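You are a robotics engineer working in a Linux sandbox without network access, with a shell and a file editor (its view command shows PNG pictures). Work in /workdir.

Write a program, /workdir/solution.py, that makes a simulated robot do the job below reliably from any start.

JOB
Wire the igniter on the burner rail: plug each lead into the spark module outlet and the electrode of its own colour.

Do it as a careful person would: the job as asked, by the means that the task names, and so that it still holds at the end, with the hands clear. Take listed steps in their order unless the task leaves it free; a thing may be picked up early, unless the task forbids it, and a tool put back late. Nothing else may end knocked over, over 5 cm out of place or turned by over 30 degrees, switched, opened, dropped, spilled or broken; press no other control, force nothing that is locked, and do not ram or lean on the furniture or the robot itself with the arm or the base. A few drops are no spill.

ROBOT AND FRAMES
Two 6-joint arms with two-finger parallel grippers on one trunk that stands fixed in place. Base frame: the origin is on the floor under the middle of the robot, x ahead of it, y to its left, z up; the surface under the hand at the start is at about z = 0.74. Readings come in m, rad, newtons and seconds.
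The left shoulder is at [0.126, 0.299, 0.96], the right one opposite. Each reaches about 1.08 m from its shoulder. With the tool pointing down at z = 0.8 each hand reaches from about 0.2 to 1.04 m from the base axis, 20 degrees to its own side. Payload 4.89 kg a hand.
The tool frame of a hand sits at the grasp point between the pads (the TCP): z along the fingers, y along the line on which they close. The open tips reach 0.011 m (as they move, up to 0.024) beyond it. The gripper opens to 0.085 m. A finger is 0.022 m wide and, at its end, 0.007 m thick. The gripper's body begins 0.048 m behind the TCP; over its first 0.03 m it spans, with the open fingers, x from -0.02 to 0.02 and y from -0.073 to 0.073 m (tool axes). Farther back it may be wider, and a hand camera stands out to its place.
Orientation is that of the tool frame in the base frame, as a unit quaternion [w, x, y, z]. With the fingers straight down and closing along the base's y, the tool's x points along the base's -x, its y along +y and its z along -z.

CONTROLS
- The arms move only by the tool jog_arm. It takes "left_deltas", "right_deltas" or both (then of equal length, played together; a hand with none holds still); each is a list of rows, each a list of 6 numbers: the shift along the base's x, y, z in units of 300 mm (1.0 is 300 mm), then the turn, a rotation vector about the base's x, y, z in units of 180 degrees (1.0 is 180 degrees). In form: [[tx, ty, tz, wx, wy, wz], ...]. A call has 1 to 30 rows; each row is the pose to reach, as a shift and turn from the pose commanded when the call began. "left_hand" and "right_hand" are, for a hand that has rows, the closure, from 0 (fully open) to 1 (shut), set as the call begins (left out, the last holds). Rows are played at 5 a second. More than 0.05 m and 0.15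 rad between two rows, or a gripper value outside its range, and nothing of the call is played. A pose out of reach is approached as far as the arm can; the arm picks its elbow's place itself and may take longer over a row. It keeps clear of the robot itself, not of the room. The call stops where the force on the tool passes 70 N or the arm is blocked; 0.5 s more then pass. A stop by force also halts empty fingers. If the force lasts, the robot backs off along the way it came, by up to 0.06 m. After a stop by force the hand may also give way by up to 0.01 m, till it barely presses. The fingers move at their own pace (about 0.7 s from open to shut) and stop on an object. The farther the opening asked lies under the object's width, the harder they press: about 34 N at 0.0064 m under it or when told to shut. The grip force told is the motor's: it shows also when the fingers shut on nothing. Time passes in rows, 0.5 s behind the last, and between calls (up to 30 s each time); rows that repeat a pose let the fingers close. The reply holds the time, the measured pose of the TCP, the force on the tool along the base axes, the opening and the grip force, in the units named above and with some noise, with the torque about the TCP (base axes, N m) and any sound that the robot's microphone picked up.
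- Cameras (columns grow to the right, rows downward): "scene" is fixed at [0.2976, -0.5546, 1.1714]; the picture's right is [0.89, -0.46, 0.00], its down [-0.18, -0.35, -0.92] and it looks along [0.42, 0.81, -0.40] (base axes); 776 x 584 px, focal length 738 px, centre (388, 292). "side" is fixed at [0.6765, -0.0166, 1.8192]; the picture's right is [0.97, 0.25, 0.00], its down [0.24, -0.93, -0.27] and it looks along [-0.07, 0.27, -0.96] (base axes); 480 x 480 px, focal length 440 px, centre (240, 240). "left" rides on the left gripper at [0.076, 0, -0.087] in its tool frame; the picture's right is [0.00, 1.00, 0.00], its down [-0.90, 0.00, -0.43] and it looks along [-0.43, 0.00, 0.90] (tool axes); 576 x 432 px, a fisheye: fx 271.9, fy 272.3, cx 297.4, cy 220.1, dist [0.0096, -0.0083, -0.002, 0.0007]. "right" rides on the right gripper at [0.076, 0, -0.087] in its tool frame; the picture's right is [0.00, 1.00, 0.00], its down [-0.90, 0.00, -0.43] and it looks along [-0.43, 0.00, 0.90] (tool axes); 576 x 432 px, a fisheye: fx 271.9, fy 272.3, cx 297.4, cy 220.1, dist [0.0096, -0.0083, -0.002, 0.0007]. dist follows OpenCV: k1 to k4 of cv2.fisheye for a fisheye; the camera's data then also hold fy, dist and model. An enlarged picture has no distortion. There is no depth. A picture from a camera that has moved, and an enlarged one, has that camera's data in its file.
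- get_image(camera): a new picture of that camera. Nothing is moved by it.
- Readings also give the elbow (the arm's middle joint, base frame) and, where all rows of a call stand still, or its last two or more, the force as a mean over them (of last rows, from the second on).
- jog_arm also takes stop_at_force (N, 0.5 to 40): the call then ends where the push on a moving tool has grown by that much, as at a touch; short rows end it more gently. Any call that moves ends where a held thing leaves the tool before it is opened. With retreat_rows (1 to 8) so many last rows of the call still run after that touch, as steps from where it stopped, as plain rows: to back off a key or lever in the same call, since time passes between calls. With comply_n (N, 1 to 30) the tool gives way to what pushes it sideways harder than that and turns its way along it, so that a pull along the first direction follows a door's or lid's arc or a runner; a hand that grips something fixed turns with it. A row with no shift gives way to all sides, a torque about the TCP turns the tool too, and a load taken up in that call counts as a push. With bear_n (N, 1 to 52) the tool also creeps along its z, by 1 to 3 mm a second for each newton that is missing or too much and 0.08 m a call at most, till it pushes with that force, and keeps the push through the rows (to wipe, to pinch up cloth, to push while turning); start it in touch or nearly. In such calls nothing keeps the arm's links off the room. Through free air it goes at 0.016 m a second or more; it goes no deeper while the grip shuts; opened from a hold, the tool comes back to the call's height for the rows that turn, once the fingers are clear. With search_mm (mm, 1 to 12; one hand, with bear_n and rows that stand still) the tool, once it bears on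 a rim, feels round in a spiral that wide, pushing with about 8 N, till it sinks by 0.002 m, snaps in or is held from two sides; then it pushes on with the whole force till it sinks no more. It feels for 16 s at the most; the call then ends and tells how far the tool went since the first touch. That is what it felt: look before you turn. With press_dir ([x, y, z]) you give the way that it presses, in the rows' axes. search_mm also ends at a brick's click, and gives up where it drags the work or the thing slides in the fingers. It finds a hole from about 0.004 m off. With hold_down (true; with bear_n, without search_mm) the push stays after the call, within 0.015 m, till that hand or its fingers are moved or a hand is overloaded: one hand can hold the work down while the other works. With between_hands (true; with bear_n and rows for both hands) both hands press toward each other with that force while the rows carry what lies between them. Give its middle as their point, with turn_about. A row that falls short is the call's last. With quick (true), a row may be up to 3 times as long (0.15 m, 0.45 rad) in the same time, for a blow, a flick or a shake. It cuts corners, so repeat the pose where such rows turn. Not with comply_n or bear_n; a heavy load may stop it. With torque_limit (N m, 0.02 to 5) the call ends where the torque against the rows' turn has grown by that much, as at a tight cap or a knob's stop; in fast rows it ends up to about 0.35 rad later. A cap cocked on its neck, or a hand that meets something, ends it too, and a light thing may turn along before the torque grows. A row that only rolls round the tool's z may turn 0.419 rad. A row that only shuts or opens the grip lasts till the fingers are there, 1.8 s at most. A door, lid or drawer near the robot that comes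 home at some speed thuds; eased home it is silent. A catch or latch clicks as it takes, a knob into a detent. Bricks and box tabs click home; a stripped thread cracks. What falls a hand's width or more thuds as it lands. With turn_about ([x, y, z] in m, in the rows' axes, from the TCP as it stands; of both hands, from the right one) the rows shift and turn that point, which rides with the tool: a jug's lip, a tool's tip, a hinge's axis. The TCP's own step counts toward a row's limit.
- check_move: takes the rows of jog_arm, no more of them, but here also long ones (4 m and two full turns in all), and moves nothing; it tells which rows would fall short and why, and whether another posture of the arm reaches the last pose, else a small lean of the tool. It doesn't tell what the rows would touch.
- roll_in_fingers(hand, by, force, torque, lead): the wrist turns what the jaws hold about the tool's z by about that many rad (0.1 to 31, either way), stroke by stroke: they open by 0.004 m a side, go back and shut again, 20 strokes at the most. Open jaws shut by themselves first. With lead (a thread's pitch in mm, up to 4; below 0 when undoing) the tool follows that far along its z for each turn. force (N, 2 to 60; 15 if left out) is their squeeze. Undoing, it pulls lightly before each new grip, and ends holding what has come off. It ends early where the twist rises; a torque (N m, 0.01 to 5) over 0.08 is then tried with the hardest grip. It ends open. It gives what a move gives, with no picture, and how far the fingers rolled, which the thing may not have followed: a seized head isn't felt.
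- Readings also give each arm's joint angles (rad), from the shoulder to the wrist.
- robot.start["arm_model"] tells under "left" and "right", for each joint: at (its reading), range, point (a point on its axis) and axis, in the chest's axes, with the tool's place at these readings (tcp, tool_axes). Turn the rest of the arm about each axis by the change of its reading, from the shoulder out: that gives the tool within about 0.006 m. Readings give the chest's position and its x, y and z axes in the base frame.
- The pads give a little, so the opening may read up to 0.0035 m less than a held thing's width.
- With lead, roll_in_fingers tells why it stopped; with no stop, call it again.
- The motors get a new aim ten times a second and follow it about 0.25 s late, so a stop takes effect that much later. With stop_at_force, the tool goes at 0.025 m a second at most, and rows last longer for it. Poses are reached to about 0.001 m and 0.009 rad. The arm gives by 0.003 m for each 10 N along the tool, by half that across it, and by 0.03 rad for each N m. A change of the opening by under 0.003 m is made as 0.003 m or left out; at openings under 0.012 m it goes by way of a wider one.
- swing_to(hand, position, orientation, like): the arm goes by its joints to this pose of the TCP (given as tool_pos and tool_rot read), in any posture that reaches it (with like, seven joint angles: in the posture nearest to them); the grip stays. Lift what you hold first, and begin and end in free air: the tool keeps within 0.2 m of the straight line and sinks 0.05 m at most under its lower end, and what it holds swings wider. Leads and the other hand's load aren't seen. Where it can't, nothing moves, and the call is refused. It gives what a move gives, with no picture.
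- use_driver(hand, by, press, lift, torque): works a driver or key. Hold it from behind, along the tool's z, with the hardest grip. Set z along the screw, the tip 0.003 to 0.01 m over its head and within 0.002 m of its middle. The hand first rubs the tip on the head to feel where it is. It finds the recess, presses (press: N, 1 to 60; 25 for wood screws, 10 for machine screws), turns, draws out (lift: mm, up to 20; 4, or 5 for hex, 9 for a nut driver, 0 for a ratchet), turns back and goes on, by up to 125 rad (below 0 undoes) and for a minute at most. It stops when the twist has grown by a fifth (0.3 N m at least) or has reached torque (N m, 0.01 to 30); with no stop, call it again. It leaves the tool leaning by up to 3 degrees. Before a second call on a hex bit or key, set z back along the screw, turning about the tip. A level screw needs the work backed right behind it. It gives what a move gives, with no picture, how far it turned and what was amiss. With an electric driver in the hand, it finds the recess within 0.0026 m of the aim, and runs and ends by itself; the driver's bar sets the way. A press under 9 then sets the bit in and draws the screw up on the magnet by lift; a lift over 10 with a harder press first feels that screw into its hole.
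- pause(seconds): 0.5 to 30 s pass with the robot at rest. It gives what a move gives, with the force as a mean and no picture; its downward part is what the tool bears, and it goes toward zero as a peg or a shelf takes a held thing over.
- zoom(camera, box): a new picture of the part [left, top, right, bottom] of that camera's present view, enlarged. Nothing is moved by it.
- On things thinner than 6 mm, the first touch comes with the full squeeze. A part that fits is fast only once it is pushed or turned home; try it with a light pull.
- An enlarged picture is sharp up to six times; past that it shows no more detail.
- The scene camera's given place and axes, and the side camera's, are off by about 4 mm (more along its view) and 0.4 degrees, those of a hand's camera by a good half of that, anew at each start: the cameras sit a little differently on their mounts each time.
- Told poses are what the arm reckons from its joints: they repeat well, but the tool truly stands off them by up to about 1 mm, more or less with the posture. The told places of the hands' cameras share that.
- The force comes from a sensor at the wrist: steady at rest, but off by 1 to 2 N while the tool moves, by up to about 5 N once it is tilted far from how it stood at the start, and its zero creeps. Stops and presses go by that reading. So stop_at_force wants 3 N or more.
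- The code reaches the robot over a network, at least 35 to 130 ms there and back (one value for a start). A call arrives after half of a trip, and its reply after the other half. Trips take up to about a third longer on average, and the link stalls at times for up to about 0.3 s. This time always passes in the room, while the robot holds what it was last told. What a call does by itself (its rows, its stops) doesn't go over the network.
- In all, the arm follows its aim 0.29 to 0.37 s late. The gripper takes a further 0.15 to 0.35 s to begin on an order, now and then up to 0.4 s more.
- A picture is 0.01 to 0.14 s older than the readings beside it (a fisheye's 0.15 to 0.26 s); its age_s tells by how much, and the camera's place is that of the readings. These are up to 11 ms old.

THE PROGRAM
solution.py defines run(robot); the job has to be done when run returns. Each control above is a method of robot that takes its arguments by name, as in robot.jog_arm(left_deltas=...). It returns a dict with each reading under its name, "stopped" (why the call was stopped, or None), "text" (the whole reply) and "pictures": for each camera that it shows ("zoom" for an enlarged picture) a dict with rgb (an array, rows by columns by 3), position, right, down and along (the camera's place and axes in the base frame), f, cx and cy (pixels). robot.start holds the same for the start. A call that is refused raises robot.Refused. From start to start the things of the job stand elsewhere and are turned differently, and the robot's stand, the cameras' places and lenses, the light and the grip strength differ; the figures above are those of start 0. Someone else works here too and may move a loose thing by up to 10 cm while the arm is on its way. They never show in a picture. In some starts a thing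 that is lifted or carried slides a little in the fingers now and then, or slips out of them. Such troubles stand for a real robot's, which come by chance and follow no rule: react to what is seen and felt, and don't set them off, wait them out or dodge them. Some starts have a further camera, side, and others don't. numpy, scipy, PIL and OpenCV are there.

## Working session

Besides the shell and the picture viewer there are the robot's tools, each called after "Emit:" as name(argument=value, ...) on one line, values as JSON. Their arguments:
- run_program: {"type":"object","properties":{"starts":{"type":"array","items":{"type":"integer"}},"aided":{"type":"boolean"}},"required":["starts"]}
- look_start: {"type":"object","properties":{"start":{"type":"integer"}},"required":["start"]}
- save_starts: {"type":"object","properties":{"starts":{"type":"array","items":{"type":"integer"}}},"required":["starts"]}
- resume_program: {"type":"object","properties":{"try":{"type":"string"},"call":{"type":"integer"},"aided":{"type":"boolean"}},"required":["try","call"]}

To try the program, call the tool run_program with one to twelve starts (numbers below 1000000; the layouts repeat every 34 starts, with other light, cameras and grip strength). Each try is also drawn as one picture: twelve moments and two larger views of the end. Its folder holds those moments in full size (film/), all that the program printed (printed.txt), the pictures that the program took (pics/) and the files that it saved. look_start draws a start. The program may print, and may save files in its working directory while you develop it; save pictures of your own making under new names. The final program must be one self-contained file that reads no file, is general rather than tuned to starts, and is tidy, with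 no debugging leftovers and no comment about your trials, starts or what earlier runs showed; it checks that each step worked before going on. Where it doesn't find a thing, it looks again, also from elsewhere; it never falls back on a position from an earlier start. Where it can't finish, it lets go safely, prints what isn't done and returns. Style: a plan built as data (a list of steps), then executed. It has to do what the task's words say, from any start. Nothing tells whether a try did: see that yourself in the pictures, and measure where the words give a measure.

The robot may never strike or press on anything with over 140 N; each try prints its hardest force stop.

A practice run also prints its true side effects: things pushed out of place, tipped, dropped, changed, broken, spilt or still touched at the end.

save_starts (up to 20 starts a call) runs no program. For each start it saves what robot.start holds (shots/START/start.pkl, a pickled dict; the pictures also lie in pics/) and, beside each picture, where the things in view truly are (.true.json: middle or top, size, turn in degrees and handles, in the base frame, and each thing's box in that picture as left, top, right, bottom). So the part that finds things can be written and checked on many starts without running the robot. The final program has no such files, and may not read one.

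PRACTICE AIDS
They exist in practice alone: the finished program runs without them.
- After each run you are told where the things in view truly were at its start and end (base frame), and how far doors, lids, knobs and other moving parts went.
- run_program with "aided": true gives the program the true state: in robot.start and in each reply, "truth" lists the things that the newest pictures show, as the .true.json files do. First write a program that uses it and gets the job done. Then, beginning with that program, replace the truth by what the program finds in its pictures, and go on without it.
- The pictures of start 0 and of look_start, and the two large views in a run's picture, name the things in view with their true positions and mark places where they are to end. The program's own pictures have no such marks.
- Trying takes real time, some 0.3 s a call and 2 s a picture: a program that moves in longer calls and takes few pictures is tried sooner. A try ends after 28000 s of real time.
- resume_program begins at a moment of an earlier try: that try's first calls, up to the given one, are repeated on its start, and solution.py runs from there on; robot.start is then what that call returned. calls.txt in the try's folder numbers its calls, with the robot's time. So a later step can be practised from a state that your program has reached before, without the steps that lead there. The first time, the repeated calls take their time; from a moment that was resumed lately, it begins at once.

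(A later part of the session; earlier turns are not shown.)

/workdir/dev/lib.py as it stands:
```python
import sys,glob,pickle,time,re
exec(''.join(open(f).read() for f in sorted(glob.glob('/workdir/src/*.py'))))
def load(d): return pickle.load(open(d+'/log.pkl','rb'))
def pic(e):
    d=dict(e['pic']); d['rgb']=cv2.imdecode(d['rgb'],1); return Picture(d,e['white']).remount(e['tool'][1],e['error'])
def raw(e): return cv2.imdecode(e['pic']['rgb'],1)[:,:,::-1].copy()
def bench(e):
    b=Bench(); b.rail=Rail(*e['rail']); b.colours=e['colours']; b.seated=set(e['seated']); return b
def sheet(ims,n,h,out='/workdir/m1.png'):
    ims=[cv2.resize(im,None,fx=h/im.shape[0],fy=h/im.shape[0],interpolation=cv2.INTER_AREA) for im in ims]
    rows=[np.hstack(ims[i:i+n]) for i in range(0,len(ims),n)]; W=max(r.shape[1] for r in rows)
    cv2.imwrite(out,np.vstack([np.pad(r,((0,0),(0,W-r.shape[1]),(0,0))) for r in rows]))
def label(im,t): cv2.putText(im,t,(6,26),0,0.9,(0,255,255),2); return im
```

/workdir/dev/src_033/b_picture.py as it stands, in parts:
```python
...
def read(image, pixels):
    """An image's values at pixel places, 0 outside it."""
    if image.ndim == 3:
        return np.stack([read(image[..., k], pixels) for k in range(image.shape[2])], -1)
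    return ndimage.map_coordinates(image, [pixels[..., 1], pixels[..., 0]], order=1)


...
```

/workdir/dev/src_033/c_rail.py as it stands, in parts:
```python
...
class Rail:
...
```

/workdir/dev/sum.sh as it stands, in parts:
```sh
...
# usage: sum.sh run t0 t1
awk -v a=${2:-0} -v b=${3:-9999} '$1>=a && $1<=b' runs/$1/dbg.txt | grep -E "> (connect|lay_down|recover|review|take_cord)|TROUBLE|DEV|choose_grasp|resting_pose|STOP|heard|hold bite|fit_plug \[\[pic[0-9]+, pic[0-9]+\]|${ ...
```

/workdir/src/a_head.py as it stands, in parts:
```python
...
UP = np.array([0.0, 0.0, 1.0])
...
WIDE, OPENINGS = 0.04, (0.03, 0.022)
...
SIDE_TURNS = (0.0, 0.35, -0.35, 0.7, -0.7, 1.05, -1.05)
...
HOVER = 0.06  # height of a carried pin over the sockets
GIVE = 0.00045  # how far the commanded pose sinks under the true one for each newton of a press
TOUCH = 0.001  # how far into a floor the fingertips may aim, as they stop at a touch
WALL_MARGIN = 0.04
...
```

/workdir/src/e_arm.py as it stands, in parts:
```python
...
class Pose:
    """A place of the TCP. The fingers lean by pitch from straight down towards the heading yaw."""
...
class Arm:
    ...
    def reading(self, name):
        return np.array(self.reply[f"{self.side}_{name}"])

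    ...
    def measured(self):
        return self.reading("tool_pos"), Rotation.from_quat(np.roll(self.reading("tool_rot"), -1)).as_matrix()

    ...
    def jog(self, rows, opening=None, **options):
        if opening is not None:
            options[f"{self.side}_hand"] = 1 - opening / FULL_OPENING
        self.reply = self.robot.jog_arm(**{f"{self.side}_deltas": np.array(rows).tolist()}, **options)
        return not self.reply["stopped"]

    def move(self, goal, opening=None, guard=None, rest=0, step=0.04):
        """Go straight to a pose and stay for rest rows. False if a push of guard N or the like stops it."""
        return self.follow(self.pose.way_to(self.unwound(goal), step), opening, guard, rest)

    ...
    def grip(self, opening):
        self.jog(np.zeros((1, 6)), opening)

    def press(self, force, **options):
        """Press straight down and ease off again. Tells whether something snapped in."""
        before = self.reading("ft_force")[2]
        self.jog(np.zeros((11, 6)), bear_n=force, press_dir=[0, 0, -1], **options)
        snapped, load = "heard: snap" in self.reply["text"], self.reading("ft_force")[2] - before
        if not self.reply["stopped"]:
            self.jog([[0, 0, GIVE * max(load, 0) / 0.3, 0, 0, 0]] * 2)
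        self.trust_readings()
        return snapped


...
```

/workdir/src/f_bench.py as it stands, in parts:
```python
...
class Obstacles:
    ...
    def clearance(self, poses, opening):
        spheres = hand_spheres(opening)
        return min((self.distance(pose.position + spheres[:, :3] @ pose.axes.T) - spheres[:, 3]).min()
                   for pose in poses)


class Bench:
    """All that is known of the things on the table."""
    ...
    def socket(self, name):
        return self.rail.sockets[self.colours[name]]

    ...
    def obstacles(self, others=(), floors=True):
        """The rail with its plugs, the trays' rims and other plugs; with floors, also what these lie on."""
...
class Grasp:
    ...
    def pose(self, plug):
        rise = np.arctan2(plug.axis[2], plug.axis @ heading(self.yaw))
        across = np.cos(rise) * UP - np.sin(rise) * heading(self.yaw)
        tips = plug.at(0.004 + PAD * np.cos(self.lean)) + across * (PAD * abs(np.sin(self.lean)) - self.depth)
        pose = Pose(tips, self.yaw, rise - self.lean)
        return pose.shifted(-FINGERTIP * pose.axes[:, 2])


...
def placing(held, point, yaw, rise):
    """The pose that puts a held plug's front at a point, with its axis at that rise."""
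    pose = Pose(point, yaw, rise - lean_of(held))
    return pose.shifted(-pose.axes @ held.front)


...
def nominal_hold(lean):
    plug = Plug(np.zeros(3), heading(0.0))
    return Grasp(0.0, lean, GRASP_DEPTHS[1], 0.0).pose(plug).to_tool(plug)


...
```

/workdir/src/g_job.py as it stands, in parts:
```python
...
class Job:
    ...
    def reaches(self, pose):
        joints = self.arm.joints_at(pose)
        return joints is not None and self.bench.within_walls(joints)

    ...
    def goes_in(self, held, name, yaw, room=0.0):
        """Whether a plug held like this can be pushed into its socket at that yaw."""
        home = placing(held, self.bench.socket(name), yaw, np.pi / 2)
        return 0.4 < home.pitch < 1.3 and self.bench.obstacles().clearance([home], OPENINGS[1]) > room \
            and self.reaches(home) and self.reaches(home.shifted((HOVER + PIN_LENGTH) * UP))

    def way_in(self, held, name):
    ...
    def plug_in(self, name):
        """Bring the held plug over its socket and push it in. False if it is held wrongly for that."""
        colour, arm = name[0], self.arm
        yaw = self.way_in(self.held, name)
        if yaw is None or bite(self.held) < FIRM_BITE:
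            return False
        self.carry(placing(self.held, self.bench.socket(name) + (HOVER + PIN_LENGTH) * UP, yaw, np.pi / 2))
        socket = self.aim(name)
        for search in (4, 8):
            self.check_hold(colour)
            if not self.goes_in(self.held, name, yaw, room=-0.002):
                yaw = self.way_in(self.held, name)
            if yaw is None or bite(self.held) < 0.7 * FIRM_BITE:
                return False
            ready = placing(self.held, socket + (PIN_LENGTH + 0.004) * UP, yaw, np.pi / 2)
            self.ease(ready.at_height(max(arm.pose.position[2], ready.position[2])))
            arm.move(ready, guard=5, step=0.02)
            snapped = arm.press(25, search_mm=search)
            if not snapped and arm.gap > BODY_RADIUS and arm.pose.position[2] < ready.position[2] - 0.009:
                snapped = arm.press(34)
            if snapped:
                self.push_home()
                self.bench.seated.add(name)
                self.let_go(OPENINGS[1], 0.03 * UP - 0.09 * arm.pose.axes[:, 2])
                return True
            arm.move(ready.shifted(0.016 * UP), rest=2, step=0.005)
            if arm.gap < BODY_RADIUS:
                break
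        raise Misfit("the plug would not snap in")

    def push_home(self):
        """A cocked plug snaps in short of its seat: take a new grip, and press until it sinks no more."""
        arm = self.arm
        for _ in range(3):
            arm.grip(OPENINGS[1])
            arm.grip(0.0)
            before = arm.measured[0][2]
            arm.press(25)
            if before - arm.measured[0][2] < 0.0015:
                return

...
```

```bash
cd /workdir && cat > dev/t_lim2.py <<'EOF'
exec(open('/workdir/dev/lib.py').read())
class R: pass
names=[('yellow','outlet'),('blue','outlet'),('red','outlet'),('green','outlet'),('blue','electrode'),('green','electrode'),('yellow','electrode'),('red','electrode')]
seq=[('blue','outlet'),('blue','electrode'),('yellow','outlet'),('yellow','electrode'),('red','outlet'),('red','electrode'),('green','outlet'),('green','electrode')]
import json
for st,(x,y,yaw) in ((28,(0.692,0.351,4)),(31,(0.682,0.288,3)),(27,(0.707,0.405,-2)),(17,(0.742,0.3,1)),(11,(0.683,0.396,-5)),(0,(0.726,0.288,10))):
    r=R(); r.start=pickle.load(open('shots/%d/start.pkl'%st,'rb')); j=Job.__new__(Job); j.arm=Arm(r,'left'); b=j.bench=Bench()
    b.rail=Rail(np.array([x,y,0.7925]),np.radians(yaw)); b.colours={n:i for i,n in enumerate(names)}; b.table=np.array([[0.5,y-0.6],[1.02,y+0.6]])
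    out=[]
    for k,n in enumerate(seq):
        b.seated=set(seq[:k])
        if k not in (2,4,6,7): continue
        o=[]
        for lean in (20,25,30,35):
            h=nominal_hold(np.radians(lean)); t=[None,None]
            for tu in SIDE_TURNS[::-1]:
                if j.goes_in(h,n,b.rail.yaw+tu):
                    t[0]=tu; home=placing(h,b.socket(n),b.rail.yaw+tu,np.pi/2)
                    if j.reaches(Pose(home.position-0.012*UP,home.yaw,home.pitch+0.07)): t[1]=tu
            o.append('%s'%t[0] if t[0]==t[1] else '%s>%s'%tuple(t))
        out.append(n[0][0]+n[1][0]+' '+' '.join(o))
    print(st,' | '.join(out))
EOF
python dev/t_lim2.py; grep -h -A60 "connect \[green, outlet" runs/042*/dbg.txt | grep "hold bite" | awk '{print $8}' | tr '\n' ' '
```

```text
28 yo 0.0 0.0 0.0 0.0 | ro 0.0>-0.35 0.0 0.0 0.0 | go 0.0>-0.35 0.0 0.0 0.0 | ge None None None None
31 yo 0.0 0.0 0.0 0.0 | ro 0.0 0.0 0.0 0.0 | go 0.0>-0.35 0.0 0.0 0.0 | ge None None None None
27 yo 0.0 0.0 0.0 0.0 | ro 0.0 0.0 0.0 0.0 | go 0.0 0.0 0.0 0.0 | ge None None None None
17 yo 0.0 0.0 0.0 0.0 | ro 0.0 0.0 0.0 0.0 | go 0.0 0.0 0.0 0.0 | ge None None None None
11 yo 0.0>0.35 0.0 0.0 0.0 | ro 0.0>-0.35 0.0 0.0 0.0 | go 0.0 0.0 0.0 0.0 | ge None None None None
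0 yo 0.0 0.0 0.0 0.0 | ro 0.0 0.0 0.0 0.0 | go 0.0 0.0 0.0 0.0 | ge None None None None
35 35 30 25 20 20 30 30 25 30 45 35 
```

```bash
cd /workdir && python - <<'EOF'
def sub(path, old, new):
    s=open(path).read(); assert s.count(old)==1,(path,old,s.count(old)); open(path,'w').write(s.replace(old,new))
sub('src/a_head.py','''GIVE = 0.00045  # how far the commanded pose sinks under the true one for each newton of a press
''','''GIVE = 0.00033  # the least that the arm gives for each newton of a press
''')
sub('src/e_arm.py','''        snapped, load = "heard: snap" in self.reply["text"], self.reading("ft_force")[2] - before
        if not self.reply["stopped"]:
            self.jog([[0, 0, GIVE * max(load, 0) / 0.3, 0, 0, 0]] * 2)
''','''        snapped = "heard: snap" in self.reply["text"]
        for _ in range(3):
            if not self.reply["stopped"] and (load := self.reading("ft_force")[2] - before) > 1.5:
                self.jog([[0, 0, GIVE * load / 0.3, 0, 0, 0]])
''')
sub('src/g_job.py','''        home = placing(held, self.bench.socket(name), yaw, np.pi / 2)
        return 0.4 < home.pitch < 1.3 and self.bench.obstacles().clearance([home], OPENINGS[1]) > room \\
            and self.reaches(home) and''','''        home = placing(held, self.bench.socket(name), yaw, np.pi / 2)
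        pressing = Pose(home.position - 0.012 * UP, yaw, home.pitch + 0.09)  # the arm gives under the push
        return 0.4 < home.pitch < 1.3 and self.bench.obstacles().clearance([home], OPENINGS[1]) > room \\
            and self.reaches(pressing) and''')
sub('src/g_job.py','''                self.push_home()
''','''                self.push_home(Pose(arm.pose.position + 0.002 * UP, yaw, ready.pitch))
''')
sub('src/g_job.py','''    def push_home(self):
        """A cocked plug snaps in short of its seat: take a new grip, and press until it sinks no more."""
        arm = self.arm
        for _ in range(3):
            arm.grip(OPENINGS[1])
            arm.grip(0.0)
            before = arm.measured[0][2]
''','''    def push_home(self, pose):
        """A cocked plug snaps in short of its seat: grip it anew from a pose, and press until it sinks no more."""
        arm = self.arm
        for _ in range(2):
            arm.grip(OPENINGS[1])
            arm.move(pose)
            arm.grip(0.0)
            before = arm.measured[0][2]
''')
EOF
./build.sh && awk 'length>120' src/*.py; grep -n "def plug_in" -A32 src/g_job.py | tail -22
```

```text
1444 solution.py
339-                yaw = self.way_in(self.held, name)
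340-            if yaw is None or bite(self.held) < 0.7 * FIRM_BITE:
341-                return False
342-            ready = placing(self.held, socket + (PIN_LENGTH + 0.004) * UP, yaw, np.pi / 2)
343-            self.ease(ready.at_height(max(arm.pose.position[2], ready.position[2])))
344-            arm.move(ready, guard=5, step=0.02)
345-            snapped = arm.press(25, search_mm=search)
346-            if not snapped and arm.gap > BODY_RADIUS and arm.pose.position[2] < ready.position[2] - 0.009:
347-                snapped = arm.press(34)
348-            if snapped:
349-                self.push_home(Pose(arm.pose.position + 0.002 * UP, yaw, ready.pitch))
350-                self.bench.seated.add(name)
351-                self.let_go(OPENINGS[1], 0.03 * UP - 0.09 * arm.pose.axes[:, 2])
352-                return True
353-            arm.move(ready.shifted(0.016 * UP), rest=2, step=0.005)
354-            if arm.gap < BODY_RADIUS:
355-                break
356-        raise Misfit("the plug would not snap in")
357-
358-    def push_home(self, pose):
359-        """A cocked plug snaps in short of its seat: grip it anew from a pose, and press until it sinks no more."""
360-        arm = self.arm
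```

Emit:
run_program(starts=[367,368,312,371,342,375,377,378,379,380,381,382], aided=true)

```text
start 367: the program ran to its end; ended at 663 s after 314 calls; force stops 0; side effects: none; picture: runs/044_start367/film.png
truly, at the start (base frame, m): yellow igniter lead middle [0.744, 0.795, 0.746]; yellow plug middle [0.638, 0.821, 0.75], turned -92.0 degrees; yellow plug middle [0.636, 0.774, 0.75], turned -92.0 degrees; blue igniter lead middle [0.74, 0.679, 0.746]; blue plug middle [0.635, 0.706, 0.75], turned -92.0 degrees; blue plug middle [0.633, 0.658, 0.75], turned -92.0 degrees; red igniter lead middle [0.821, 0.12, 0.746]; red plug middle [0.712, 0.107, 0.75], turned -71.0 degrees; red plug middle [0.728, 0.062, 0.75], turned -71.0 degrees; green igniter lead middle [0.859, 0.01, 0.746]; green plug middle [0.751, -0.003, 0.75], turned -71.0 degrees; green plug middle [0.767, -0.048, 0.75], turned -71.0 degrees
truly, at the end (base frame, m): yellow igniter lead middle [0.733, 0.376, 0.819]; yellow plug middle [0.715, 0.443, 0.803], turned -123.0 degrees; yellow plug middle [0.64, 0.356, 0.803], turned -92.0 degrees; blue igniter lead middle [0.71, 0.335, 0.81]; blue plug middle [0.711, 0.291, 0.803], turned -141.0 degrees; blue plug middle [0.641, 0.39, 0.803], turned -99.0 degrees; red igniter lead middle [0.726, 0.448, 0.833]; red plug middle [0.642, 0.424, 0.803], turned -88.0 degrees; red plug middle [0.717, 0.519, 0.803], turned -98.0 degrees; green igniter lead middle [0.732, 0.444, 0.847]; green plug middle [0.643, 0.458, 0.803], turned -89.0 degrees; green plug middle [0.713, 0.367, 0.803], turned -29.0 degrees; burner rail middle [0.707, 0.405, 0.766], turned -92.0 degrees
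All four leads are plugged in at both ends.

start 368: the program ran to its end; ended at 628 s after 289 calls; force stops 0; side effects: none; picture: runs/044_start368/film.png
truly, at the start (base frame, m): yellow igniter lead middle [0.712, 0.748, 0.746]; yellow plug middle [0.603, 0.745, 0.75], turned -75.0 degrees; yellow plug middle [0.615, 0.698, 0.75], turned -75.0 degrees; blue igniter lead middle [0.741, 0.636, 0.746]; blue plug middle [0.632, 0.632, 0.75], turned -75.0 degrees; blue plug middle [0.644, 0.586, 0.75], turned -75.0 degrees; red igniter lead middle [0.806, 0.058, 0.746]; red plug middle [0.698, 0.042, 0.75], turned -69.0 degrees; red plug middle [0.715, -0.003, 0.75], turned -69.0 degrees; green igniter lead middle [0.847, -0.051, 0.746]; green plug middle [0.739, -0.066, 0.75], turned -69.0 degrees; green plug middle [0.756, -0.111, 0.75], turned -69.0 degrees; burner rail middle [0.692, 0.351, 0.766], turned -86.0 degrees; second lead tray middle [0.796, -0.008, 0.747], turned -69.0 degrees; first lead tray middle [0.695, 0.684, 0.747], turned -75.0 degrees
truly, at the end (base frame, m): yellow igniter lead middle [0.721, 0.321, 0.82]; yellow plug middle [0.696, 0.39, 0.803], turned -124.0 degrees; yellow plug middle [0.631, 0.295, 0.803], turned -89.0 degrees; blue igniter lead middle [0.702, 0.285, 0.805]; blue plug middle [0.708, 0.238, 0.803], turned -142.0 degrees; blue plug middle [0.628, 0.329, 0.803], turned -84.0 degrees; red igniter lead middle [0.706, 0.39, 0.837]; red plug middle [0.626, 0.363, 0.803], turned -80.0 degrees; red plug middle [0.691, 0.465, 0.803], turned -163.0 degrees; green igniter lead middle [0.712, 0.381, 0.868]; green plug middle [0.624, 0.397, 0.803], turned -109.0 degrees; green plug middle [0.702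, 0.314, 0.803], turned -111.0 degrees; burner rail middle [0.692, 0.351, 0.766], turned -86.0 degrees
All four leads are plugged in at both ends.

start 312: the program ran to its end; ended at 612 s after 292 calls; force stops 0; side effects: none; picture: runs/044_start312/film.png
truly, at the start (base frame, m): yellow igniter lead middle [0.84, 0.666, 0.746]; yellow plug middle [0.734, 0.688, 0.75], turned -89.0 degrees; yellow plug middle [0.734, 0.64, 0.75], turned -89.0 degrees; blue igniter lead middle [0.842, 0.55, 0.746]; blue plug middle [0.735, 0.572, 0.75], turned -89.0 degrees; blue plug middle [0.736, 0.524, 0.75], turned -89.0 degrees; red igniter lead middle [0.815, 0.028, 0.746]; red plug middle [0.708, 0.051, 0.75], turned -90.0 degrees; red plug middle [0.708, 0.004, 0.75], turned -90.0 degrees; green igniter lead middle [0.814, -0.089, 0.746]; green plug middle [0.708, -0.064, 0.75], turned -90.0 degrees; green plug middle [0.708, -0.113, 0.75], turned -90.0 degrees; second lead tray middle [0.782, -0.031, 0.747], turned -90.0 degrees
truly, at the end (base frame, m): yellow igniter lead middle [0.773, 0.268, 0.818]; yellow plug middle [0.747, 0.333, 0.803], turned -77.0 degrees; yellow plug middle [0.685, 0.237, 0.803], turned -76.0 degrees; blue igniter lead middle [0.747, 0.192, 0.807]; blue plug middle [0.764, 0.182, 0.803], turned -100.0 degrees; blue plug middle [0.681, 0.271, 0.803], turned -78.0 degrees; red igniter lead middle [0.757, 0.34, 0.837]; red plug middle [0.678, 0.305, 0.803], turned -82.0 degrees; red plug middle [0.739, 0.409, 0.803], turned -24.0 degrees; green igniter lead middle [0.765, 0.33, 0.862]; green plug middle [0.674, 0.338, 0.803], turned -86.0 degrees; green plug middle [0.756, 0.258, 0.803], turned -70.0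 degrees; burner rail middle [0.744, 0.295, 0.766], turned -84.0 degrees
All four leads are plugged in at both ends.

start 371: the program ran to its end; ended at 601 s after 289 calls; force stops 0; side effects: none; picture: runs/044_start371/film.png
truly, at the start (base frame, m): yellow igniter lead middle [0.718, 0.703, 0.746]; yellow plug middle [0.61, 0.717, 0.75], turned -85.0 degrees; yellow plug middle [0.614, 0.669, 0.75], turned -85.0 degrees; blue igniter lead middle [0.728, 0.587, 0.746]; blue plug middle [0.62, 0.601, 0.75], turned -85.0 degrees; blue plug middle [0.625, 0.554, 0.75], turned -85.0 degrees; red igniter lead middle [0.76, -0.008, 0.746]; red plug middle [0.66, 0.036, 0.75], turned -101.0 degrees; red plug middle [0.651, -0.011, 0.75], turned -101.0 degrees; green igniter lead middle [0.737, -0.121, 0.746]; green plug middle [0.638, -0.077, 0.75], turned -101.0 degrees; green plug middle [0.628, -0.125, 0.75], turned -101.0 degrees; second lead tray middle [0.717, -0.058, 0.747], turned -101.0 degrees; first lead tray middle [0.691, 0.642, 0.747], turned -85.0 degrees; burner rail middle [0.682, 0.288, 0.766], turned -87.0 degrees
truly, at the end (base frame, m): yellow igniter lead middle [0.709, 0.259, 0.816]; yellow plug middle [0.687, 0.327, 0.803], turned -112.0 degrees; yellow plug middle [0.62, 0.233, 0.803], turned -93.0 degrees; blue igniter lead middle [0.693, 0.21, 0.809]; blue plug middle [0.696, 0.175, 0.803], turned -106.0 degrees; blue plug middle [0.618, 0.267, 0.803], turned -93.0 degrees; red igniter lead middle [0.698, 0.331, 0.837]; red plug middle [0.616, 0.301, 0.803], turned -80.0 degrees; red plug middle [0.682, 0.403, 0.803], turned -61.0 degrees; green igniter lead middle [0.705, 0.323, 0.861]; green plug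 middle [0.614, 0.335, 0.803], turned -95.0 degrees; green plug middle [0.692, 0.251, 0.803], turned -73.0 degrees; burner rail middle [0.682, 0.288, 0.766], turned -87.0 degrees
All four leads are plugged in at both ends.

start 342: the program ran to its end; ended at 761 s after 340 calls; force stops 0; side effects: none; picture: runs/044_start342/film.png
truly, at the start (base frame, m): yellow igniter lead middle [0.8, 0.795, 0.746]; yellow plug middle [0.692, 0.777, 0.75], turned -68.0 degrees; yellow plug middle [0.71, 0.732, 0.75], turned -68.0 degrees; blue igniter lead middle [0.843, 0.687, 0.746]; blue plug middle [0.736, 0.669, 0.75], turned -68.0 degrees; blue plug middle [0.754, 0.625, 0.75], turned -68.0 degrees; red igniter lead middle [0.771, 0.104, 0.746]; red plug middle [0.663, 0.115, 0.75], turned -84.0 degrees; red plug middle [0.668, 0.068, 0.75], turned -84.0 degrees; green igniter lead middle [0.784, -0.012, 0.746]; green plug middle [0.676, 0.0, 0.75], turned -84.0 degrees; green plug middle [0.681, -0.048, 0.75], turned -84.0 degrees; second lead tray middle [0.745, 0.042, 0.747], turned -84.0 degrees; burner rail middle [0.687, 0.377, 0.766], turned -91.0 degrees
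truly, at the end (base frame, m): yellow igniter lead middle [0.715, 0.342, 0.829]; yellow plug middle [0.695, 0.415, 0.803], turned -130.0 degrees; yellow plug middle [0.621, 0.327, 0.803], turned -94.0 degrees; blue igniter lead middle [0.697, 0.334, 0.814]; blue plug middle [0.692, 0.263, 0.803], turned -118.0 degrees; blue plug middle [0.622, 0.362, 0.803], turned -91.0 degrees; red igniter lead middle [0.705, 0.417, 0.839]; red plug middle [0.622, 0.396, 0.803], turned -90.0 degrees; red plug middle [0.696, 0.491, 0.803], turned -95.0 degrees; green igniter lead middle [0.711, 0.407, 0.866]; green plug middle [0.623, 0.429, 0.803], turned -91.0 degrees; green plug middle [0.693, 0.339, 0.803], turned -99.0 degrees; burner rail middle [0.687, 0.377, 0.766], turned -91.0 degrees
All four leads are plugged in at both ends.

start 375: the program ran to its end; ended at 666 s after 305 calls; force stops 0; side effects: none; picture: runs/044_start375/film.png
truly, at the start (base frame, m): yellow igniter lead middle [0.715, 0.794, 0.746]; yellow plug middle [0.61, 0.821, 0.75], turned -92.0 degrees; yellow plug middle [0.608, 0.773, 0.75], turned -92.0 degrees; blue igniter lead middle [0.711, 0.678, 0.746]; blue plug middle [0.606, 0.705, 0.75], turned -92.0 degrees; blue plug middle [0.604, 0.657, 0.75], turned -92.0 degrees; red igniter lead middle [0.779, 0.088, 0.746]; red plug middle [0.681, 0.136, 0.75], turned -104.0 degrees; red plug middle [0.67, 0.089, 0.75], turned -104.0 degrees; green igniter lead middle [0.751, -0.025, 0.746]; green plug middle [0.654, 0.023, 0.75], turned -104.0 degrees; green plug middle [0.642, -0.024, 0.75], turned -104.0 degrees; second lead tray middle [0.733, 0.039, 0.747], turned -104.0 degrees; burner rail middle [0.67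, 0.389, 0.766], turned -97.0 degrees; first lead tray middle [0.681, 0.737, 0.747], turned -92.0 degrees
truly, at the end (base frame, m): yellow igniter lead middle [0.698, 0.358, 0.823]; yellow plug middle [0.682, 0.426, 0.803], turned -135.0 degrees; yellow plug middle [0.6, 0.346, 0.803], turned -99.0 degrees; blue igniter lead middle [0.676, 0.344, 0.811]; blue plug middle [0.664, 0.275, 0.803], turned -140.0 degrees; blue plug middle [0.603, 0.38, 0.803], turned -101.0 degrees; red igniter lead middle [0.694, 0.429, 0.836]; red plug middle [0.608, 0.414, 0.803], turned -94.0 degrees; red plug middle [0.69, 0.502, 0.803], turned -107.0 degrees; green igniter lead middle [0.699, 0.414, 0.862]; green plug middle [0.611, 0.447, 0.803], turned -95.0 degrees; green plug middle [0.673, 0.351, 0.803], turned -104.0 degrees; burner rail middle [0.67, 0.389, 0.766], turned -97.0 degrees
All four leads are plugged in at both ends.

start 377: the program ran to its end; ended at 691 s after 325 calls; force stops 0; side effects: none; picture: runs/044_start377/film.png
truly, at the start (base frame, m): yellow igniter lead middle [0.823, 0.778, 0.746]; yellow plug middle [0.727, 0.83, 0.75], turned -106.0 degrees; yellow plug middle [0.714, 0.784, 0.75], turned -106.0 degrees; blue igniter lead middle [0.79, 0.667, 0.746]; blue plug middle [0.695, 0.719, 0.75], turned -106.0 degrees; blue plug middle [0.682, 0.673, 0.75], turned -106.0 degrees; red igniter lead middle [0.852, 0.106, 0.746]; red plug middle [0.758, 0.161, 0.75], turned -108.0 degrees; red plug middle [0.744, 0.116, 0.75], turned -108.0 degrees; green igniter lead middle [0.817, -0.004, 0.746]; green plug middle [0.723, 0.051, 0.75], turned -108.0 degrees; green plug middle [0.708, 0.005, 0.75], turned -108.0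 degrees; burner rail middle [0.713, 0.396, 0.766], turned -89.0 degrees
truly, at the end (base frame, m): yellow igniter lead middle [0.74, 0.372, 0.82]; yellow plug middle [0.719, 0.434, 0.803], turned -96.0 degrees; yellow plug middle [0.648, 0.345, 0.803], turned -92.0 degrees; blue igniter lead middle [0.709, 0.295, 0.809]; blue plug middle [0.721, 0.282, 0.804], turned -115.0 degrees; blue plug middle [0.648, 0.379, 0.803], turned -94.0 degrees; red igniter lead middle [0.732, 0.44, 0.833]; red plug middle [0.647, 0.413, 0.803], turned -89.0 degrees; red plug middle [0.718, 0.51, 0.803], turned -102.0 degrees; green igniter lead middle [0.735, 0.437, 0.85]; green plug middle [0.647, 0.447, 0.803], turned -92.0 degrees; green plug middle [0.72, 0.358, 0.803], turned -35.0 degrees; burner rail middle [0.713, 0.396, 0.766], turned -89.0 degrees
All four leads are plugged in at both ends.

start 378: the program ran to its end; ended at 659 s after 306 calls; force stops 0; side effects: none; picture: runs/044_start378/film.png
truly, at the start (base frame, m): yellow igniter lead middle [0.803, 0.785, 0.746]; yellow plug middle [0.704, 0.832, 0.75], turned -103.0 degrees; yellow plug middle [0.694, 0.786, 0.75], turned -103.0 degrees; blue igniter lead middle [0.776, 0.672, 0.746]; blue plug middle [0.678, 0.719, 0.75], turned -103.0 degrees; blue plug middle [0.667, 0.673, 0.75], turned -103.0 degrees; red igniter lead middle [0.766, 0.087, 0.746]; red plug middle [0.677, 0.151, 0.75], turned -113.0 degrees; red plug middle [0.659, 0.107, 0.75], turned -113.0 degrees; green igniter lead middle [0.72, -0.019, 0.746]; green plug middle [0.632, 0.045, 0.75], turned -113.0 degrees; green plug middle [0.613, 0.0, 0.75], turned -113.0 degrees; burner rail middle [0.693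, 0.404, 0.766], turned -92.0 degrees; second lead tray middle [0.713, 0.047, 0.747], turned -113.0 degrees; first lead tray middle [0.758, 0.736, 0.747], turned -103.0 degrees
truly, at the end (base frame, m): yellow igniter lead middle [0.718, 0.372, 0.816]; yellow plug middle [0.701, 0.442, 0.803], turned -112.0 degrees; yellow plug middle [0.626, 0.355, 0.803], turned -103.0 degrees; blue igniter lead middle [0.701, 0.324, 0.819]; blue plug middle [0.696, 0.29, 0.803], turned -104.0 degrees; blue plug middle [0.627, 0.389, 0.803], turned -96.0 degrees; red igniter lead middle [0.713, 0.444, 0.836]; red plug middle [0.629, 0.423, 0.803], turned -90.0 degrees; red plug middle [0.704, 0.517, 0.803], turned -82.0 degrees; green igniter lead middle [0.719, 0.435, 0.86]; green plug middle [0.63, 0.457, 0.803], turned -90.0 degrees; green plug middle [0.699, 0.365, 0.803], turned -82.0 degrees; burner rail middle [0.693, 0.404, 0.766], turned -92.0 degrees
All four leads are plugged in at both ends.

start 379: the program ran to its end; ended at 639 s after 287 calls; force stops 0; side effects: none; picture: runs/044_start379/film.png
truly, at the start (base frame, m): yellow igniter lead middle [0.743, 0.746, 0.746]; yellow plug middle [0.637, 0.772, 0.75], turned -91.0 degrees; yellow plug middle [0.636, 0.724, 0.75], turned -91.0 degrees; blue igniter lead middle [0.741, 0.63, 0.746]; blue plug middle [0.635, 0.656, 0.75], turned -91.0 degrees; blue plug middle [0.634, 0.608, 0.75], turned -91.0 degrees; red igniter lead middle [0.744, 0.123, 0.746]; red plug middle [0.638, 0.15, 0.75], turned -92.0 degrees; red plug middle [0.636, 0.102, 0.75], turned -92.0 degrees; green igniter lead middle [0.74, 0.007, 0.746]; green plug middle [0.634, 0.034, 0.75], turned -92.0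 degrees; green plug middle [0.633, -0.014, 0.75], turned -92.0 degrees; second lead tray middle [0.709, 0.066, 0.747], turned -92.0 degrees; burner rail middle [0.699, 0.376, 0.766], turned -91.0 degrees
truly, at the end (base frame, m): yellow igniter lead middle [0.724, 0.34, 0.823]; yellow plug middle [0.706, 0.414, 0.803], turned -136.0 degrees; yellow plug middle [0.632, 0.327, 0.803], turned -91.0 degrees; blue igniter lead middle [0.704, 0.309, 0.806]; blue plug middle [0.703, 0.262, 0.803], turned -145.0 degrees; blue plug middle [0.633, 0.361, 0.803], turned -97.0 degrees; red igniter lead middle [0.716, 0.416, 0.839]; red plug middle [0.634, 0.395, 0.803], turned -90.0 degrees; red plug middle [0.708, 0.49, 0.803], turned -64.0 degrees; green igniter lead middle [0.723, 0.406, 0.863]; green plug middle [0.635, 0.429, 0.803], turned -99.0 degrees; green plug middle [0.705, 0.338, 0.803], turned -100.0 degrees; burner rail middle [0.699, 0.376, 0.766], turned -91.0 degrees
All four leads are plugged in at both ends.

start 380: the program ran to its end; ended at 769 s after 350 calls; force stops 1, the hardest at 70 N; side effects: none; picture: runs/044_start380/film.png
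truly, at the start (base frame, m): yellow igniter lead middle [0.84, 0.666, 0.746]; yellow plug middle [0.734, 0.688, 0.75], turned -89.0 degrees; yellow plug middle [0.734, 0.64, 0.75], turned -89.0 degrees; blue igniter lead middle [0.842, 0.55, 0.746]; blue plug middle [0.735, 0.572, 0.75], turned -89.0 degrees; blue plug middle [0.736, 0.524, 0.75], turned -89.0 degrees; red igniter lead middle [0.815, 0.028, 0.746]; red plug middle [0.708, 0.051, 0.75], turned -90.0 degrees; red plug middle [0.708, 0.004, 0.75], turned -90.0 degrees; green igniter lead middle [0.814, -0.089, 0.746]; green plug middle [0.708, -0.064, 0.75], turned -90.0 degrees; green plug middle [0.708, -0.113, 0.75], turned -90.0 degrees; second lead tray middle [0.782, -0.031, 0.747], turned -90.0 degrees
truly, at the end (base frame, m): yellow igniter lead middle [0.774, 0.267, 0.815]; yellow plug middle [0.747, 0.333, 0.803], turned -73.0 degrees; yellow plug middle [0.685, 0.237, 0.803], turned -85.0 degrees; blue igniter lead middle [0.768, 0.21, 0.821]; blue plug middle [0.764, 0.182, 0.803], turned -105.0 degrees; blue plug middle [0.681, 0.271, 0.803], turned -80.0 degrees; red igniter lead middle [0.757, 0.338, 0.838]; red plug middle [0.678, 0.305, 0.803], turned -81.0 degrees; red plug middle [0.739, 0.409, 0.803], turned -59.0 degrees; green igniter lead middle [0.765, 0.33, 0.863]; green plug middle [0.674, 0.338, 0.803], turned -82.0 degrees; green plug middle [0.756, 0.258, 0.803], turned -74.0 degrees; burner rail middle [0.744, 0.295, 0.766], turned -84.0 degrees
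blue electrode: the plug would not snap in
All four leads are plugged in at both ends.

start 381: the program ran to its end; ended at 601 s after 289 calls; force stops 0; side effects: none; picture: runs/044_start381/film.png
truly, at the start (base frame, m): yellow igniter lead middle [0.791, 0.721, 0.746]; yellow plug middle [0.687, 0.756, 0.75], turned -96.0 degrees; yellow plug middle [0.682, 0.708, 0.75], turned -96.0 degrees; blue igniter lead middle [0.778, 0.605, 0.746]; blue plug middle [0.675, 0.64, 0.75], turned -96.0 degrees; blue plug middle [0.67, 0.593, 0.75], turned -96.0 degrees; red igniter lead middle [0.782, 0.083, 0.746]; red plug middle [0.675, 0.101, 0.75], turned -87.0 degrees; red plug middle [0.677, 0.054, 0.75], turned -87.0 degrees; green igniter lead middle [0.788, -0.033, 0.746]; green plug middle [0.68, -0.014, 0.75], turned -87.0 degrees; green plug middle [0.683, -0.062, 0.75], turned -87.0 degrees; second lead tray middle [0.753, 0.023, 0.747], turned -87.0 degrees; burner rail middle [0.718, 0.342, 0.766], turned -80.0 degrees
truly, at the end (base frame, m): yellow igniter lead middle [0.75, 0.308, 0.828]; yellow plug middle [0.718, 0.381, 0.803], turned -99.0 degrees; yellow plug middle [0.662, 0.281, 0.803], turned -81.0 degrees; blue igniter lead middle [0.745, 0.257, 0.822]; blue plug middle [0.744, 0.231, 0.803], turned -100.0 degrees; blue plug middle [0.657, 0.315, 0.803], turned -72.0 degrees; red igniter lead middle [0.719, 0.414, 0.814]; red plug middle [0.651, 0.348, 0.803], turned -79.0 degrees; red plug middle [0.705, 0.456, 0.803], turned -51.0 degrees; green igniter lead middle [0.738, 0.378, 0.86]; green plug middle [0.645, 0.382, 0.803], turned -81.0 degrees; green plug middle [0.732, 0.306, 0.803], turned -82.0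 degrees; burner rail middle [0.718, 0.342, 0.766], turned -80.0 degrees
All four leads are plugged in at both ends.

start 382: the program ran to its end; ended at 723 s after 323 calls; force stops 0; side effects: none; picture: runs/044_start382/film.png
truly, at the start (base frame, m): yellow igniter lead middle [0.786, 0.793, 0.746]; yellow plug middle [0.677, 0.795, 0.75], turned -78.0 degrees; yellow plug middle [0.687, 0.748, 0.75], turned -78.0 degrees; blue igniter lead middle [0.809, 0.679, 0.746]; blue plug middle [0.701, 0.681, 0.75], turned -78.0 degrees; blue plug middle [0.71, 0.634, 0.75], turned -78.0 degrees; red igniter lead middle [0.76, 0.101, 0.746]; red plug middle [0.653, 0.121, 0.75], turned -88.0 degrees; red plug middle [0.654, 0.073, 0.75], turned -88.0 degrees; green igniter lead middle [0.764, -0.015, 0.746]; green plug middle [0.657, 0.005, 0.75], turned -88.0 degrees; green plug middle [0.658, -0.043, 0.75], turned -88.0 degrees; burner rail middle [0.668, 0.384, 0.766], turned -84.0 degrees; first lead tray middle [0.766, 0.729, 0.747], turned -78.0 degrees; second lead tray middle [0.729, 0.042, 0.747], turned -88.0 degrees
truly, at the end (base frame, m): yellow igniter lead middle [0.695, 0.354, 0.816]; yellow plug middle [0.672, 0.423, 0.803], turned -129.0 degrees; yellow plug middle [0.608, 0.327, 0.803], turned -86.0 degrees; blue igniter lead middle [0.691, 0.315, 0.809]; blue plug middle [0.686, 0.271, 0.803], turned -74.0 degrees; blue plug middle [0.605, 0.361, 0.803], turned -82.0 degrees; red igniter lead middle [0.681, 0.427, 0.836]; red plug middle [0.602, 0.395, 0.803], turned -80.0 degrees; red plug middle [0.664, 0.498, 0.803], turned -53.0 degrees; green igniter lead middle [0.69, 0.418, 0.861]; green plug middle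 [0.599, 0.428, 0.803], turned -84.0 degrees; green plug middle [0.679, 0.347, 0.803], turned -74.0 degrees; burner rail middle [0.668, 0.384, 0.766], turned -84.0 degrees
All four leads are plugged in at both ends.
```

```bash
cd /workdir && python dev/brief.py 044 | sed 's/ ok nosnap//g' | cut -c1-170; awk '/> connect \[blue, electrode/{f=1} /> connect \[yellow, outlet/{f=0} f' runs/044_start380/dbg.txt | grep -E "choose_grasp|hold bite|bear_n|STOP|TROUBLE|aim  |fit_plug \[\[pic[0-9]+\], blue\] .*rise=[789]|> (lay|rev|push)" | sed -E 's/choose_grasp .* -> //' | cut -c1-300 | head -24; grep -o "('blue', 'electrode'): [^]]*]" runs/044_start380/dbg.txt | tail -1
```

```text
044_start312 | bo@35 | be@94 | yo@165 | ye@234 | ro@302 | re@371 | go@441 | ge@513 REV END  611.9 
044_start342 | bo@37 | be@96 CORD110 LAY142 | yo@242 | ye@312 CORD326 LAY358 | ro@456 | re@522 | go@591 | ge@663 REV END  760.4 
044_start367 | bo@37 | be@98 | yo@170 nosnap | ye@251 nosnap | ro@328 nosnap | re@407 | go@479 | ge@553 nosnap REV END  663.4 
044_start368 | bo@33 | be@95 | yo@167 | ye@237 | ro@304 | re@376 | go@451 | ge@525 REV END  627.6 
044_start371 | bo@35 | be@93 | yo@162 | ye@232 | ro@297 | re@365 | go@435 | ge@505 REV END  600.6 
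044_start375 | bo@34 | be@94 | yo@164 | ye@236 | ro@302 | re@372 | go@443 | ge@514 LAY541 REV END  665.8 
044_start377 | bo@33 | be@93 nosnap p34 nosnap | yo@176 | ye@249 | ro@314 | re@382 | go@453 | ge@522 LAY562 REV END  691.5 
044_start378 | bo@36 | be@94 | yo@164 | ye@235 | ro@301 | re@370 | go@441 | ge@512 LAY537 REV END  658.7 
044_start379 | bo@38 | be@99 | yo@172 | ye@245 | ro@322 | re@393 | go@466 | ge@538 REV END  639.2 
044_start380 | bo@36 | be@98 nosnap p34 nosnap nosnap p34 nosnap [181 the plug would not snap in] LAY181 REV | yo@317 | ye@389 | ro@459 | re@523 | go@596 | ge@669 REV END
044_start381 | bo@33 | be@91 | yo@162 | ye@232 | ro@298 | re@361 | go@431 | ge@503 REV END  600.9 
044_start382 | bo@36 | be@98 LAY124 | yo@222 | ye@294 LAY322 | ro@415 | re@482 | go@552 | ge@624 REV END  722.5 
 106.4    fit_plug [[pic15], blue] -> [Plug(c=[0.7185, 0.5212, 0.7431] yaw=-91 rise=8.9), [1.0]] ERR [-1.5, 1.2, -10.9] rise_true 20
 111.3    Grasp(yaw=-91 lean=45 d=0.0070 o=0.030) 
 118.8    Grasp(yaw=-91 lean=45 d=0.0070 o=0.030) 
 146.2    aim  -> [0.7624, 0.1822, 0.7934] 
 146.2    fit_plug [[pic19], blue] -> [Plug(c=[0.7627, 0.1833, 0.8794] yaw=-4 rise=89.0), [1.0]] ERR [-0.3, 0.3, 0.4] rise_true 88
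 146.2    hold bite 7.0 -> 6.7 lean 45 -> 44 along 1.1
 155.7     jog#74 [0.7421, 0.1795, 0.8188] F [-1.8, -1.1, 3.9] gap 0.0127 28.0 {'bear_n': 25} sank: [-0.0028, -0.0005, -0.0116] | STOP row 11 (left hand): it sank and bears again, or is held from two sides
 158.6     jog#75 [0.7419, 0.1789, 0.8145] F [-3.8, 0.4, 33.6] gap 0.0127 28.2 {'bear_n': 34} 
 164.1    fit_plug [[pic20], blue] -> [Plug(c=[0.7625, 0.1821, 0.8412] yaw=8 rise=85.5), [0.9524]] ERR [0.5, 0.1, 0.2] rise_true 84
 164.1    hold bite 6.7 -> 6.3 lean 44 -> 39 along 2.9
 172.9     jog#83 [0.743, 0.18, 0.8155] F [-2.3, -1.2, 4.4] gap 0.0127 27.6 {'bear_n': 25} sank: [-0.0003, -0.0002, -0.0121] | STOP row 11 (left hand): it sank and bears again, or is held from two sides
 175.8     jog#84 [0.7425, 0.1798, 0.8149] F [-5.7, 1.6, 33.0] gap 0.0127 27.7 {'bear_n': 34} 
 181.3   ! plug_in TROUBLE the plug would not snap in
 181.3 > lay_down [blue] call 88
 215.1     jog#95 [0.6222, 0.5008, 0.7661] F [-0.5, -2.3, -0.4] gap 0.0127 27.6 {'stop_at_force': 4} STOP row 11 (left hand): force
 219.7 > review [] call 97
 258.0    Grasp(yaw=-67 lean=45 d=0.0070 o=0.030) 
 264.7    Grasp(yaw=-67 lean=45 d=0.0070 o=0.030) 
 292.0    aim  -> [0.7622, 0.1823, 0.7934] 
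 292.0    fit_plug [[pic30], blue] -> [Plug(c=[0.7633, 0.183, 0.879] yaw=-25 rise=89.0), [0.9773]] ERR [-0.7, -0.0, 1.0] rise_true 89
 292.0    hold bite 7.0 -> 6.6 lean 45 -> 44 along 0.7
 301.3     jog#132 [0.7431, 0.1794, 0.8162] F [-1.5, -1.1, 3.8] gap 0.0127 27.9 {'bear_n': 25} sank: [-0.0014, -0.0001, -0.0138] | heard: snap | STOP row 11 (left hand): it sank and bears again, or is held from two sides
 301.3 > push_home [Pose([0.7431, 0.1794, 0.8182] 6 46)] call 132
 308.0     jog#136 [0.7433, 0.1797, 0.8176] F [-2.4, 1.5, 25.2] gap 0.0127 28.0 {'bear_n': 25} 
('blue', 'electrode'): [0.7625, 0.1825, 0.7934]
```

```bash
cd /workdir && grep -E "stopped|STOP" runs/044_start380/dbg.txt | grep -vE "sank|: force$" | cut -c1-330; awk '$1>=146 && $1<=182' runs/044_start380/dbg.txt | grep "jog#" | cut -c1-150; echo; awk '/> connect \[blue, electrode/{f=1} /> connect \[yellow, outlet/{f=0} f' runs/044_start377/dbg.txt | grep -E "hold bite|bear_n|aim  " | cut -c1-190; cat > dev/t_sank.py <<'EOF'
import glob,re,sys,numpy as np,collections
S=collections.defaultdict(list)
for d in sorted(sum([glob.glob('runs/%s_start*/dbg.txt'%r) for r in sys.argv[1:]],[])):
    for l in open(d):
        m=re.search(r'> plug_in \[\[(\w+), (\w+)',l)
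        if m: cur=m[1][0]+m[2][0]; first=True
        m=re.search(r'sank: (\[.*?\])',l)
        if m and first: first=False; S[cur].append(eval(m[1])+['snap' in l])
for k,v in S.items():
    v=np.array(v,float); print(k,len(v),'nosnap',int((1-v[:,3]).sum()),'x',np.percentile(v[:,0]*1000,[0,10,50,90,100]).round(1),'y',np.percentile(v[:,1]*1000,[0,50,100]).round(1),'z',np.percentile(v[:,2]*1000,[0,50,100]).round(1))
EOF
python dev/t_sank.py 041 042 044
```

```text
 146.2     jog#69 [0.7449, 0.1809, 0.896] F [-1.6, -0.5, 2.0] gap 0.0127 27.6 {'stop_at_force': 8} 
 147.6     jog#72 [0.7444, 0.1799, 0.8961] F [-1.7, -1.1, 1.9] gap 0.0127 28.0 {'stop_at_force': 8} 
 150.6     jog#73 [0.7444, 0.1801, 0.8388] F [-1.2, -0.9, 2.0] gap 0.0127 27.1 {'stop_at_force': 5} 
 155.7     jog#74 [0.7421, 0.1795, 0.8188] F [-1.8, -1.1, 3.9] gap 0.0127 28.0 {'bear_n': 25} sank: [-0.0028, -0.0005, -0.0116] | STOP row 11 (left ha
 158.6     jog#75 [0.7419, 0.1789, 0.8145] F [-3.8, 0.4, 33.6] gap 0.0127 28.2 {'bear_n': 34} 
 165.2     jog#81 [0.743, 0.18, 0.8536] F [-2.0, -0.9, 1.7] gap 0.0127 27.8 {'stop_at_force': 8} 
 166.8     jog#82 [0.7428, 0.1803, 0.833] F [-1.6, -1.0, 2.4] gap 0.0127 27.4 {'stop_at_force': 5} 
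 172.9     jog#83 [0.743, 0.18, 0.8155] F [-2.3, -1.2, 4.4] gap 0.0127 27.6 {'bear_n': 25} sank: [-0.0003, -0.0002, -0.0121] | STOP row 11 (left hand)
 175.8     jog#84 [0.7425, 0.1798, 0.8149] F [-5.7, 1.6, 33.0] gap 0.0127 27.7 {'bear_n': 34} 

 136.9    aim  -> [0.7221, 0.2821, 0.7932] 
 136.9    hold bite 6.0 -> 5.2 lean 50 -> 48 along -0.8
 145.8     jog#70 [0.7003, 0.2821, 0.8215] F [1.0, -1.9, 3.2] gap 0.0129 25.4 {'bear_n': 25} sank: [-0.0029, -0.0008, -0.0134] | STOP row 11 (left hand): it sank and bears again, or is held 
 148.7     jog#71 [0.7001, 0.2819, 0.8151] F [0.0, -1.4, 33.6] gap 0.0129 25.9 {'bear_n': 34} 
 154.0    hold bite 5.2 -> 4.8 lean 48 -> 40 along 3.1
 160.4     jog#79 [0.7001, 0.2824, 0.8152] F [0.9, -2.3, 2.1] gap 0.0129 26.1 {'bear_n': 25} sank: [-0.0013, -0.0001, -0.0087] | heard: snap | STOP row 11 (left hand): it sank and bears agai
 166.6     jog#83 [0.6997, 0.2821, 0.8156] F [-1.8, -3.6, 24.5] gap 0.0129 26.3 {'bear_n': 25} 
bo 36 nosnap 0 x [-1.9 -1.6 -1.  -0.5  0.5] y [-0.6  0.   0.8] z [-16.6 -11.2 -10.5]
be 37 nosnap 2 x [-2.9 -1.9 -1.1 -0.7 -0.4] y [-1.1 -0.1  2.4] z [-16.4 -10.9 -10. ]
yo 36 nosnap 0 x [-2.5 -2.2 -1.2 -0.9 -0.6] y [-0.8 -0.1  0.8] z [-16.6 -11.8 -10.4]
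ye 35 nosnap 0 x [-2.6 -1.8 -1.3 -0.8  0.4] y [-0.7  0.   0.7] z [-16.6 -11.  -10.3]
ro 38 nosnap 1 x [-6.  -2.6 -1.3 -0.8 -0.3] y [-0.8  0.   0.8] z [-26.2 -13.3 -10.5]
re 35 nosnap 0 x [-4.1 -2.5 -1.3 -0.9 -0.7] y [-0.5  0.   0.8] z [-17.1 -11.1 -10.1]
go 36 nosnap 0 x [-2.2 -1.6 -1.3 -0.6  1.2] y [-0.8 -0.1  0.5] z [-17.  -13.  -10.7]
ge 36 nosnap 1 x [-1.5 -0.4  0.2  0.8  4. ] y [-0.9 -0.2  0.4] z [-13.8 -10.   -6.8]
```

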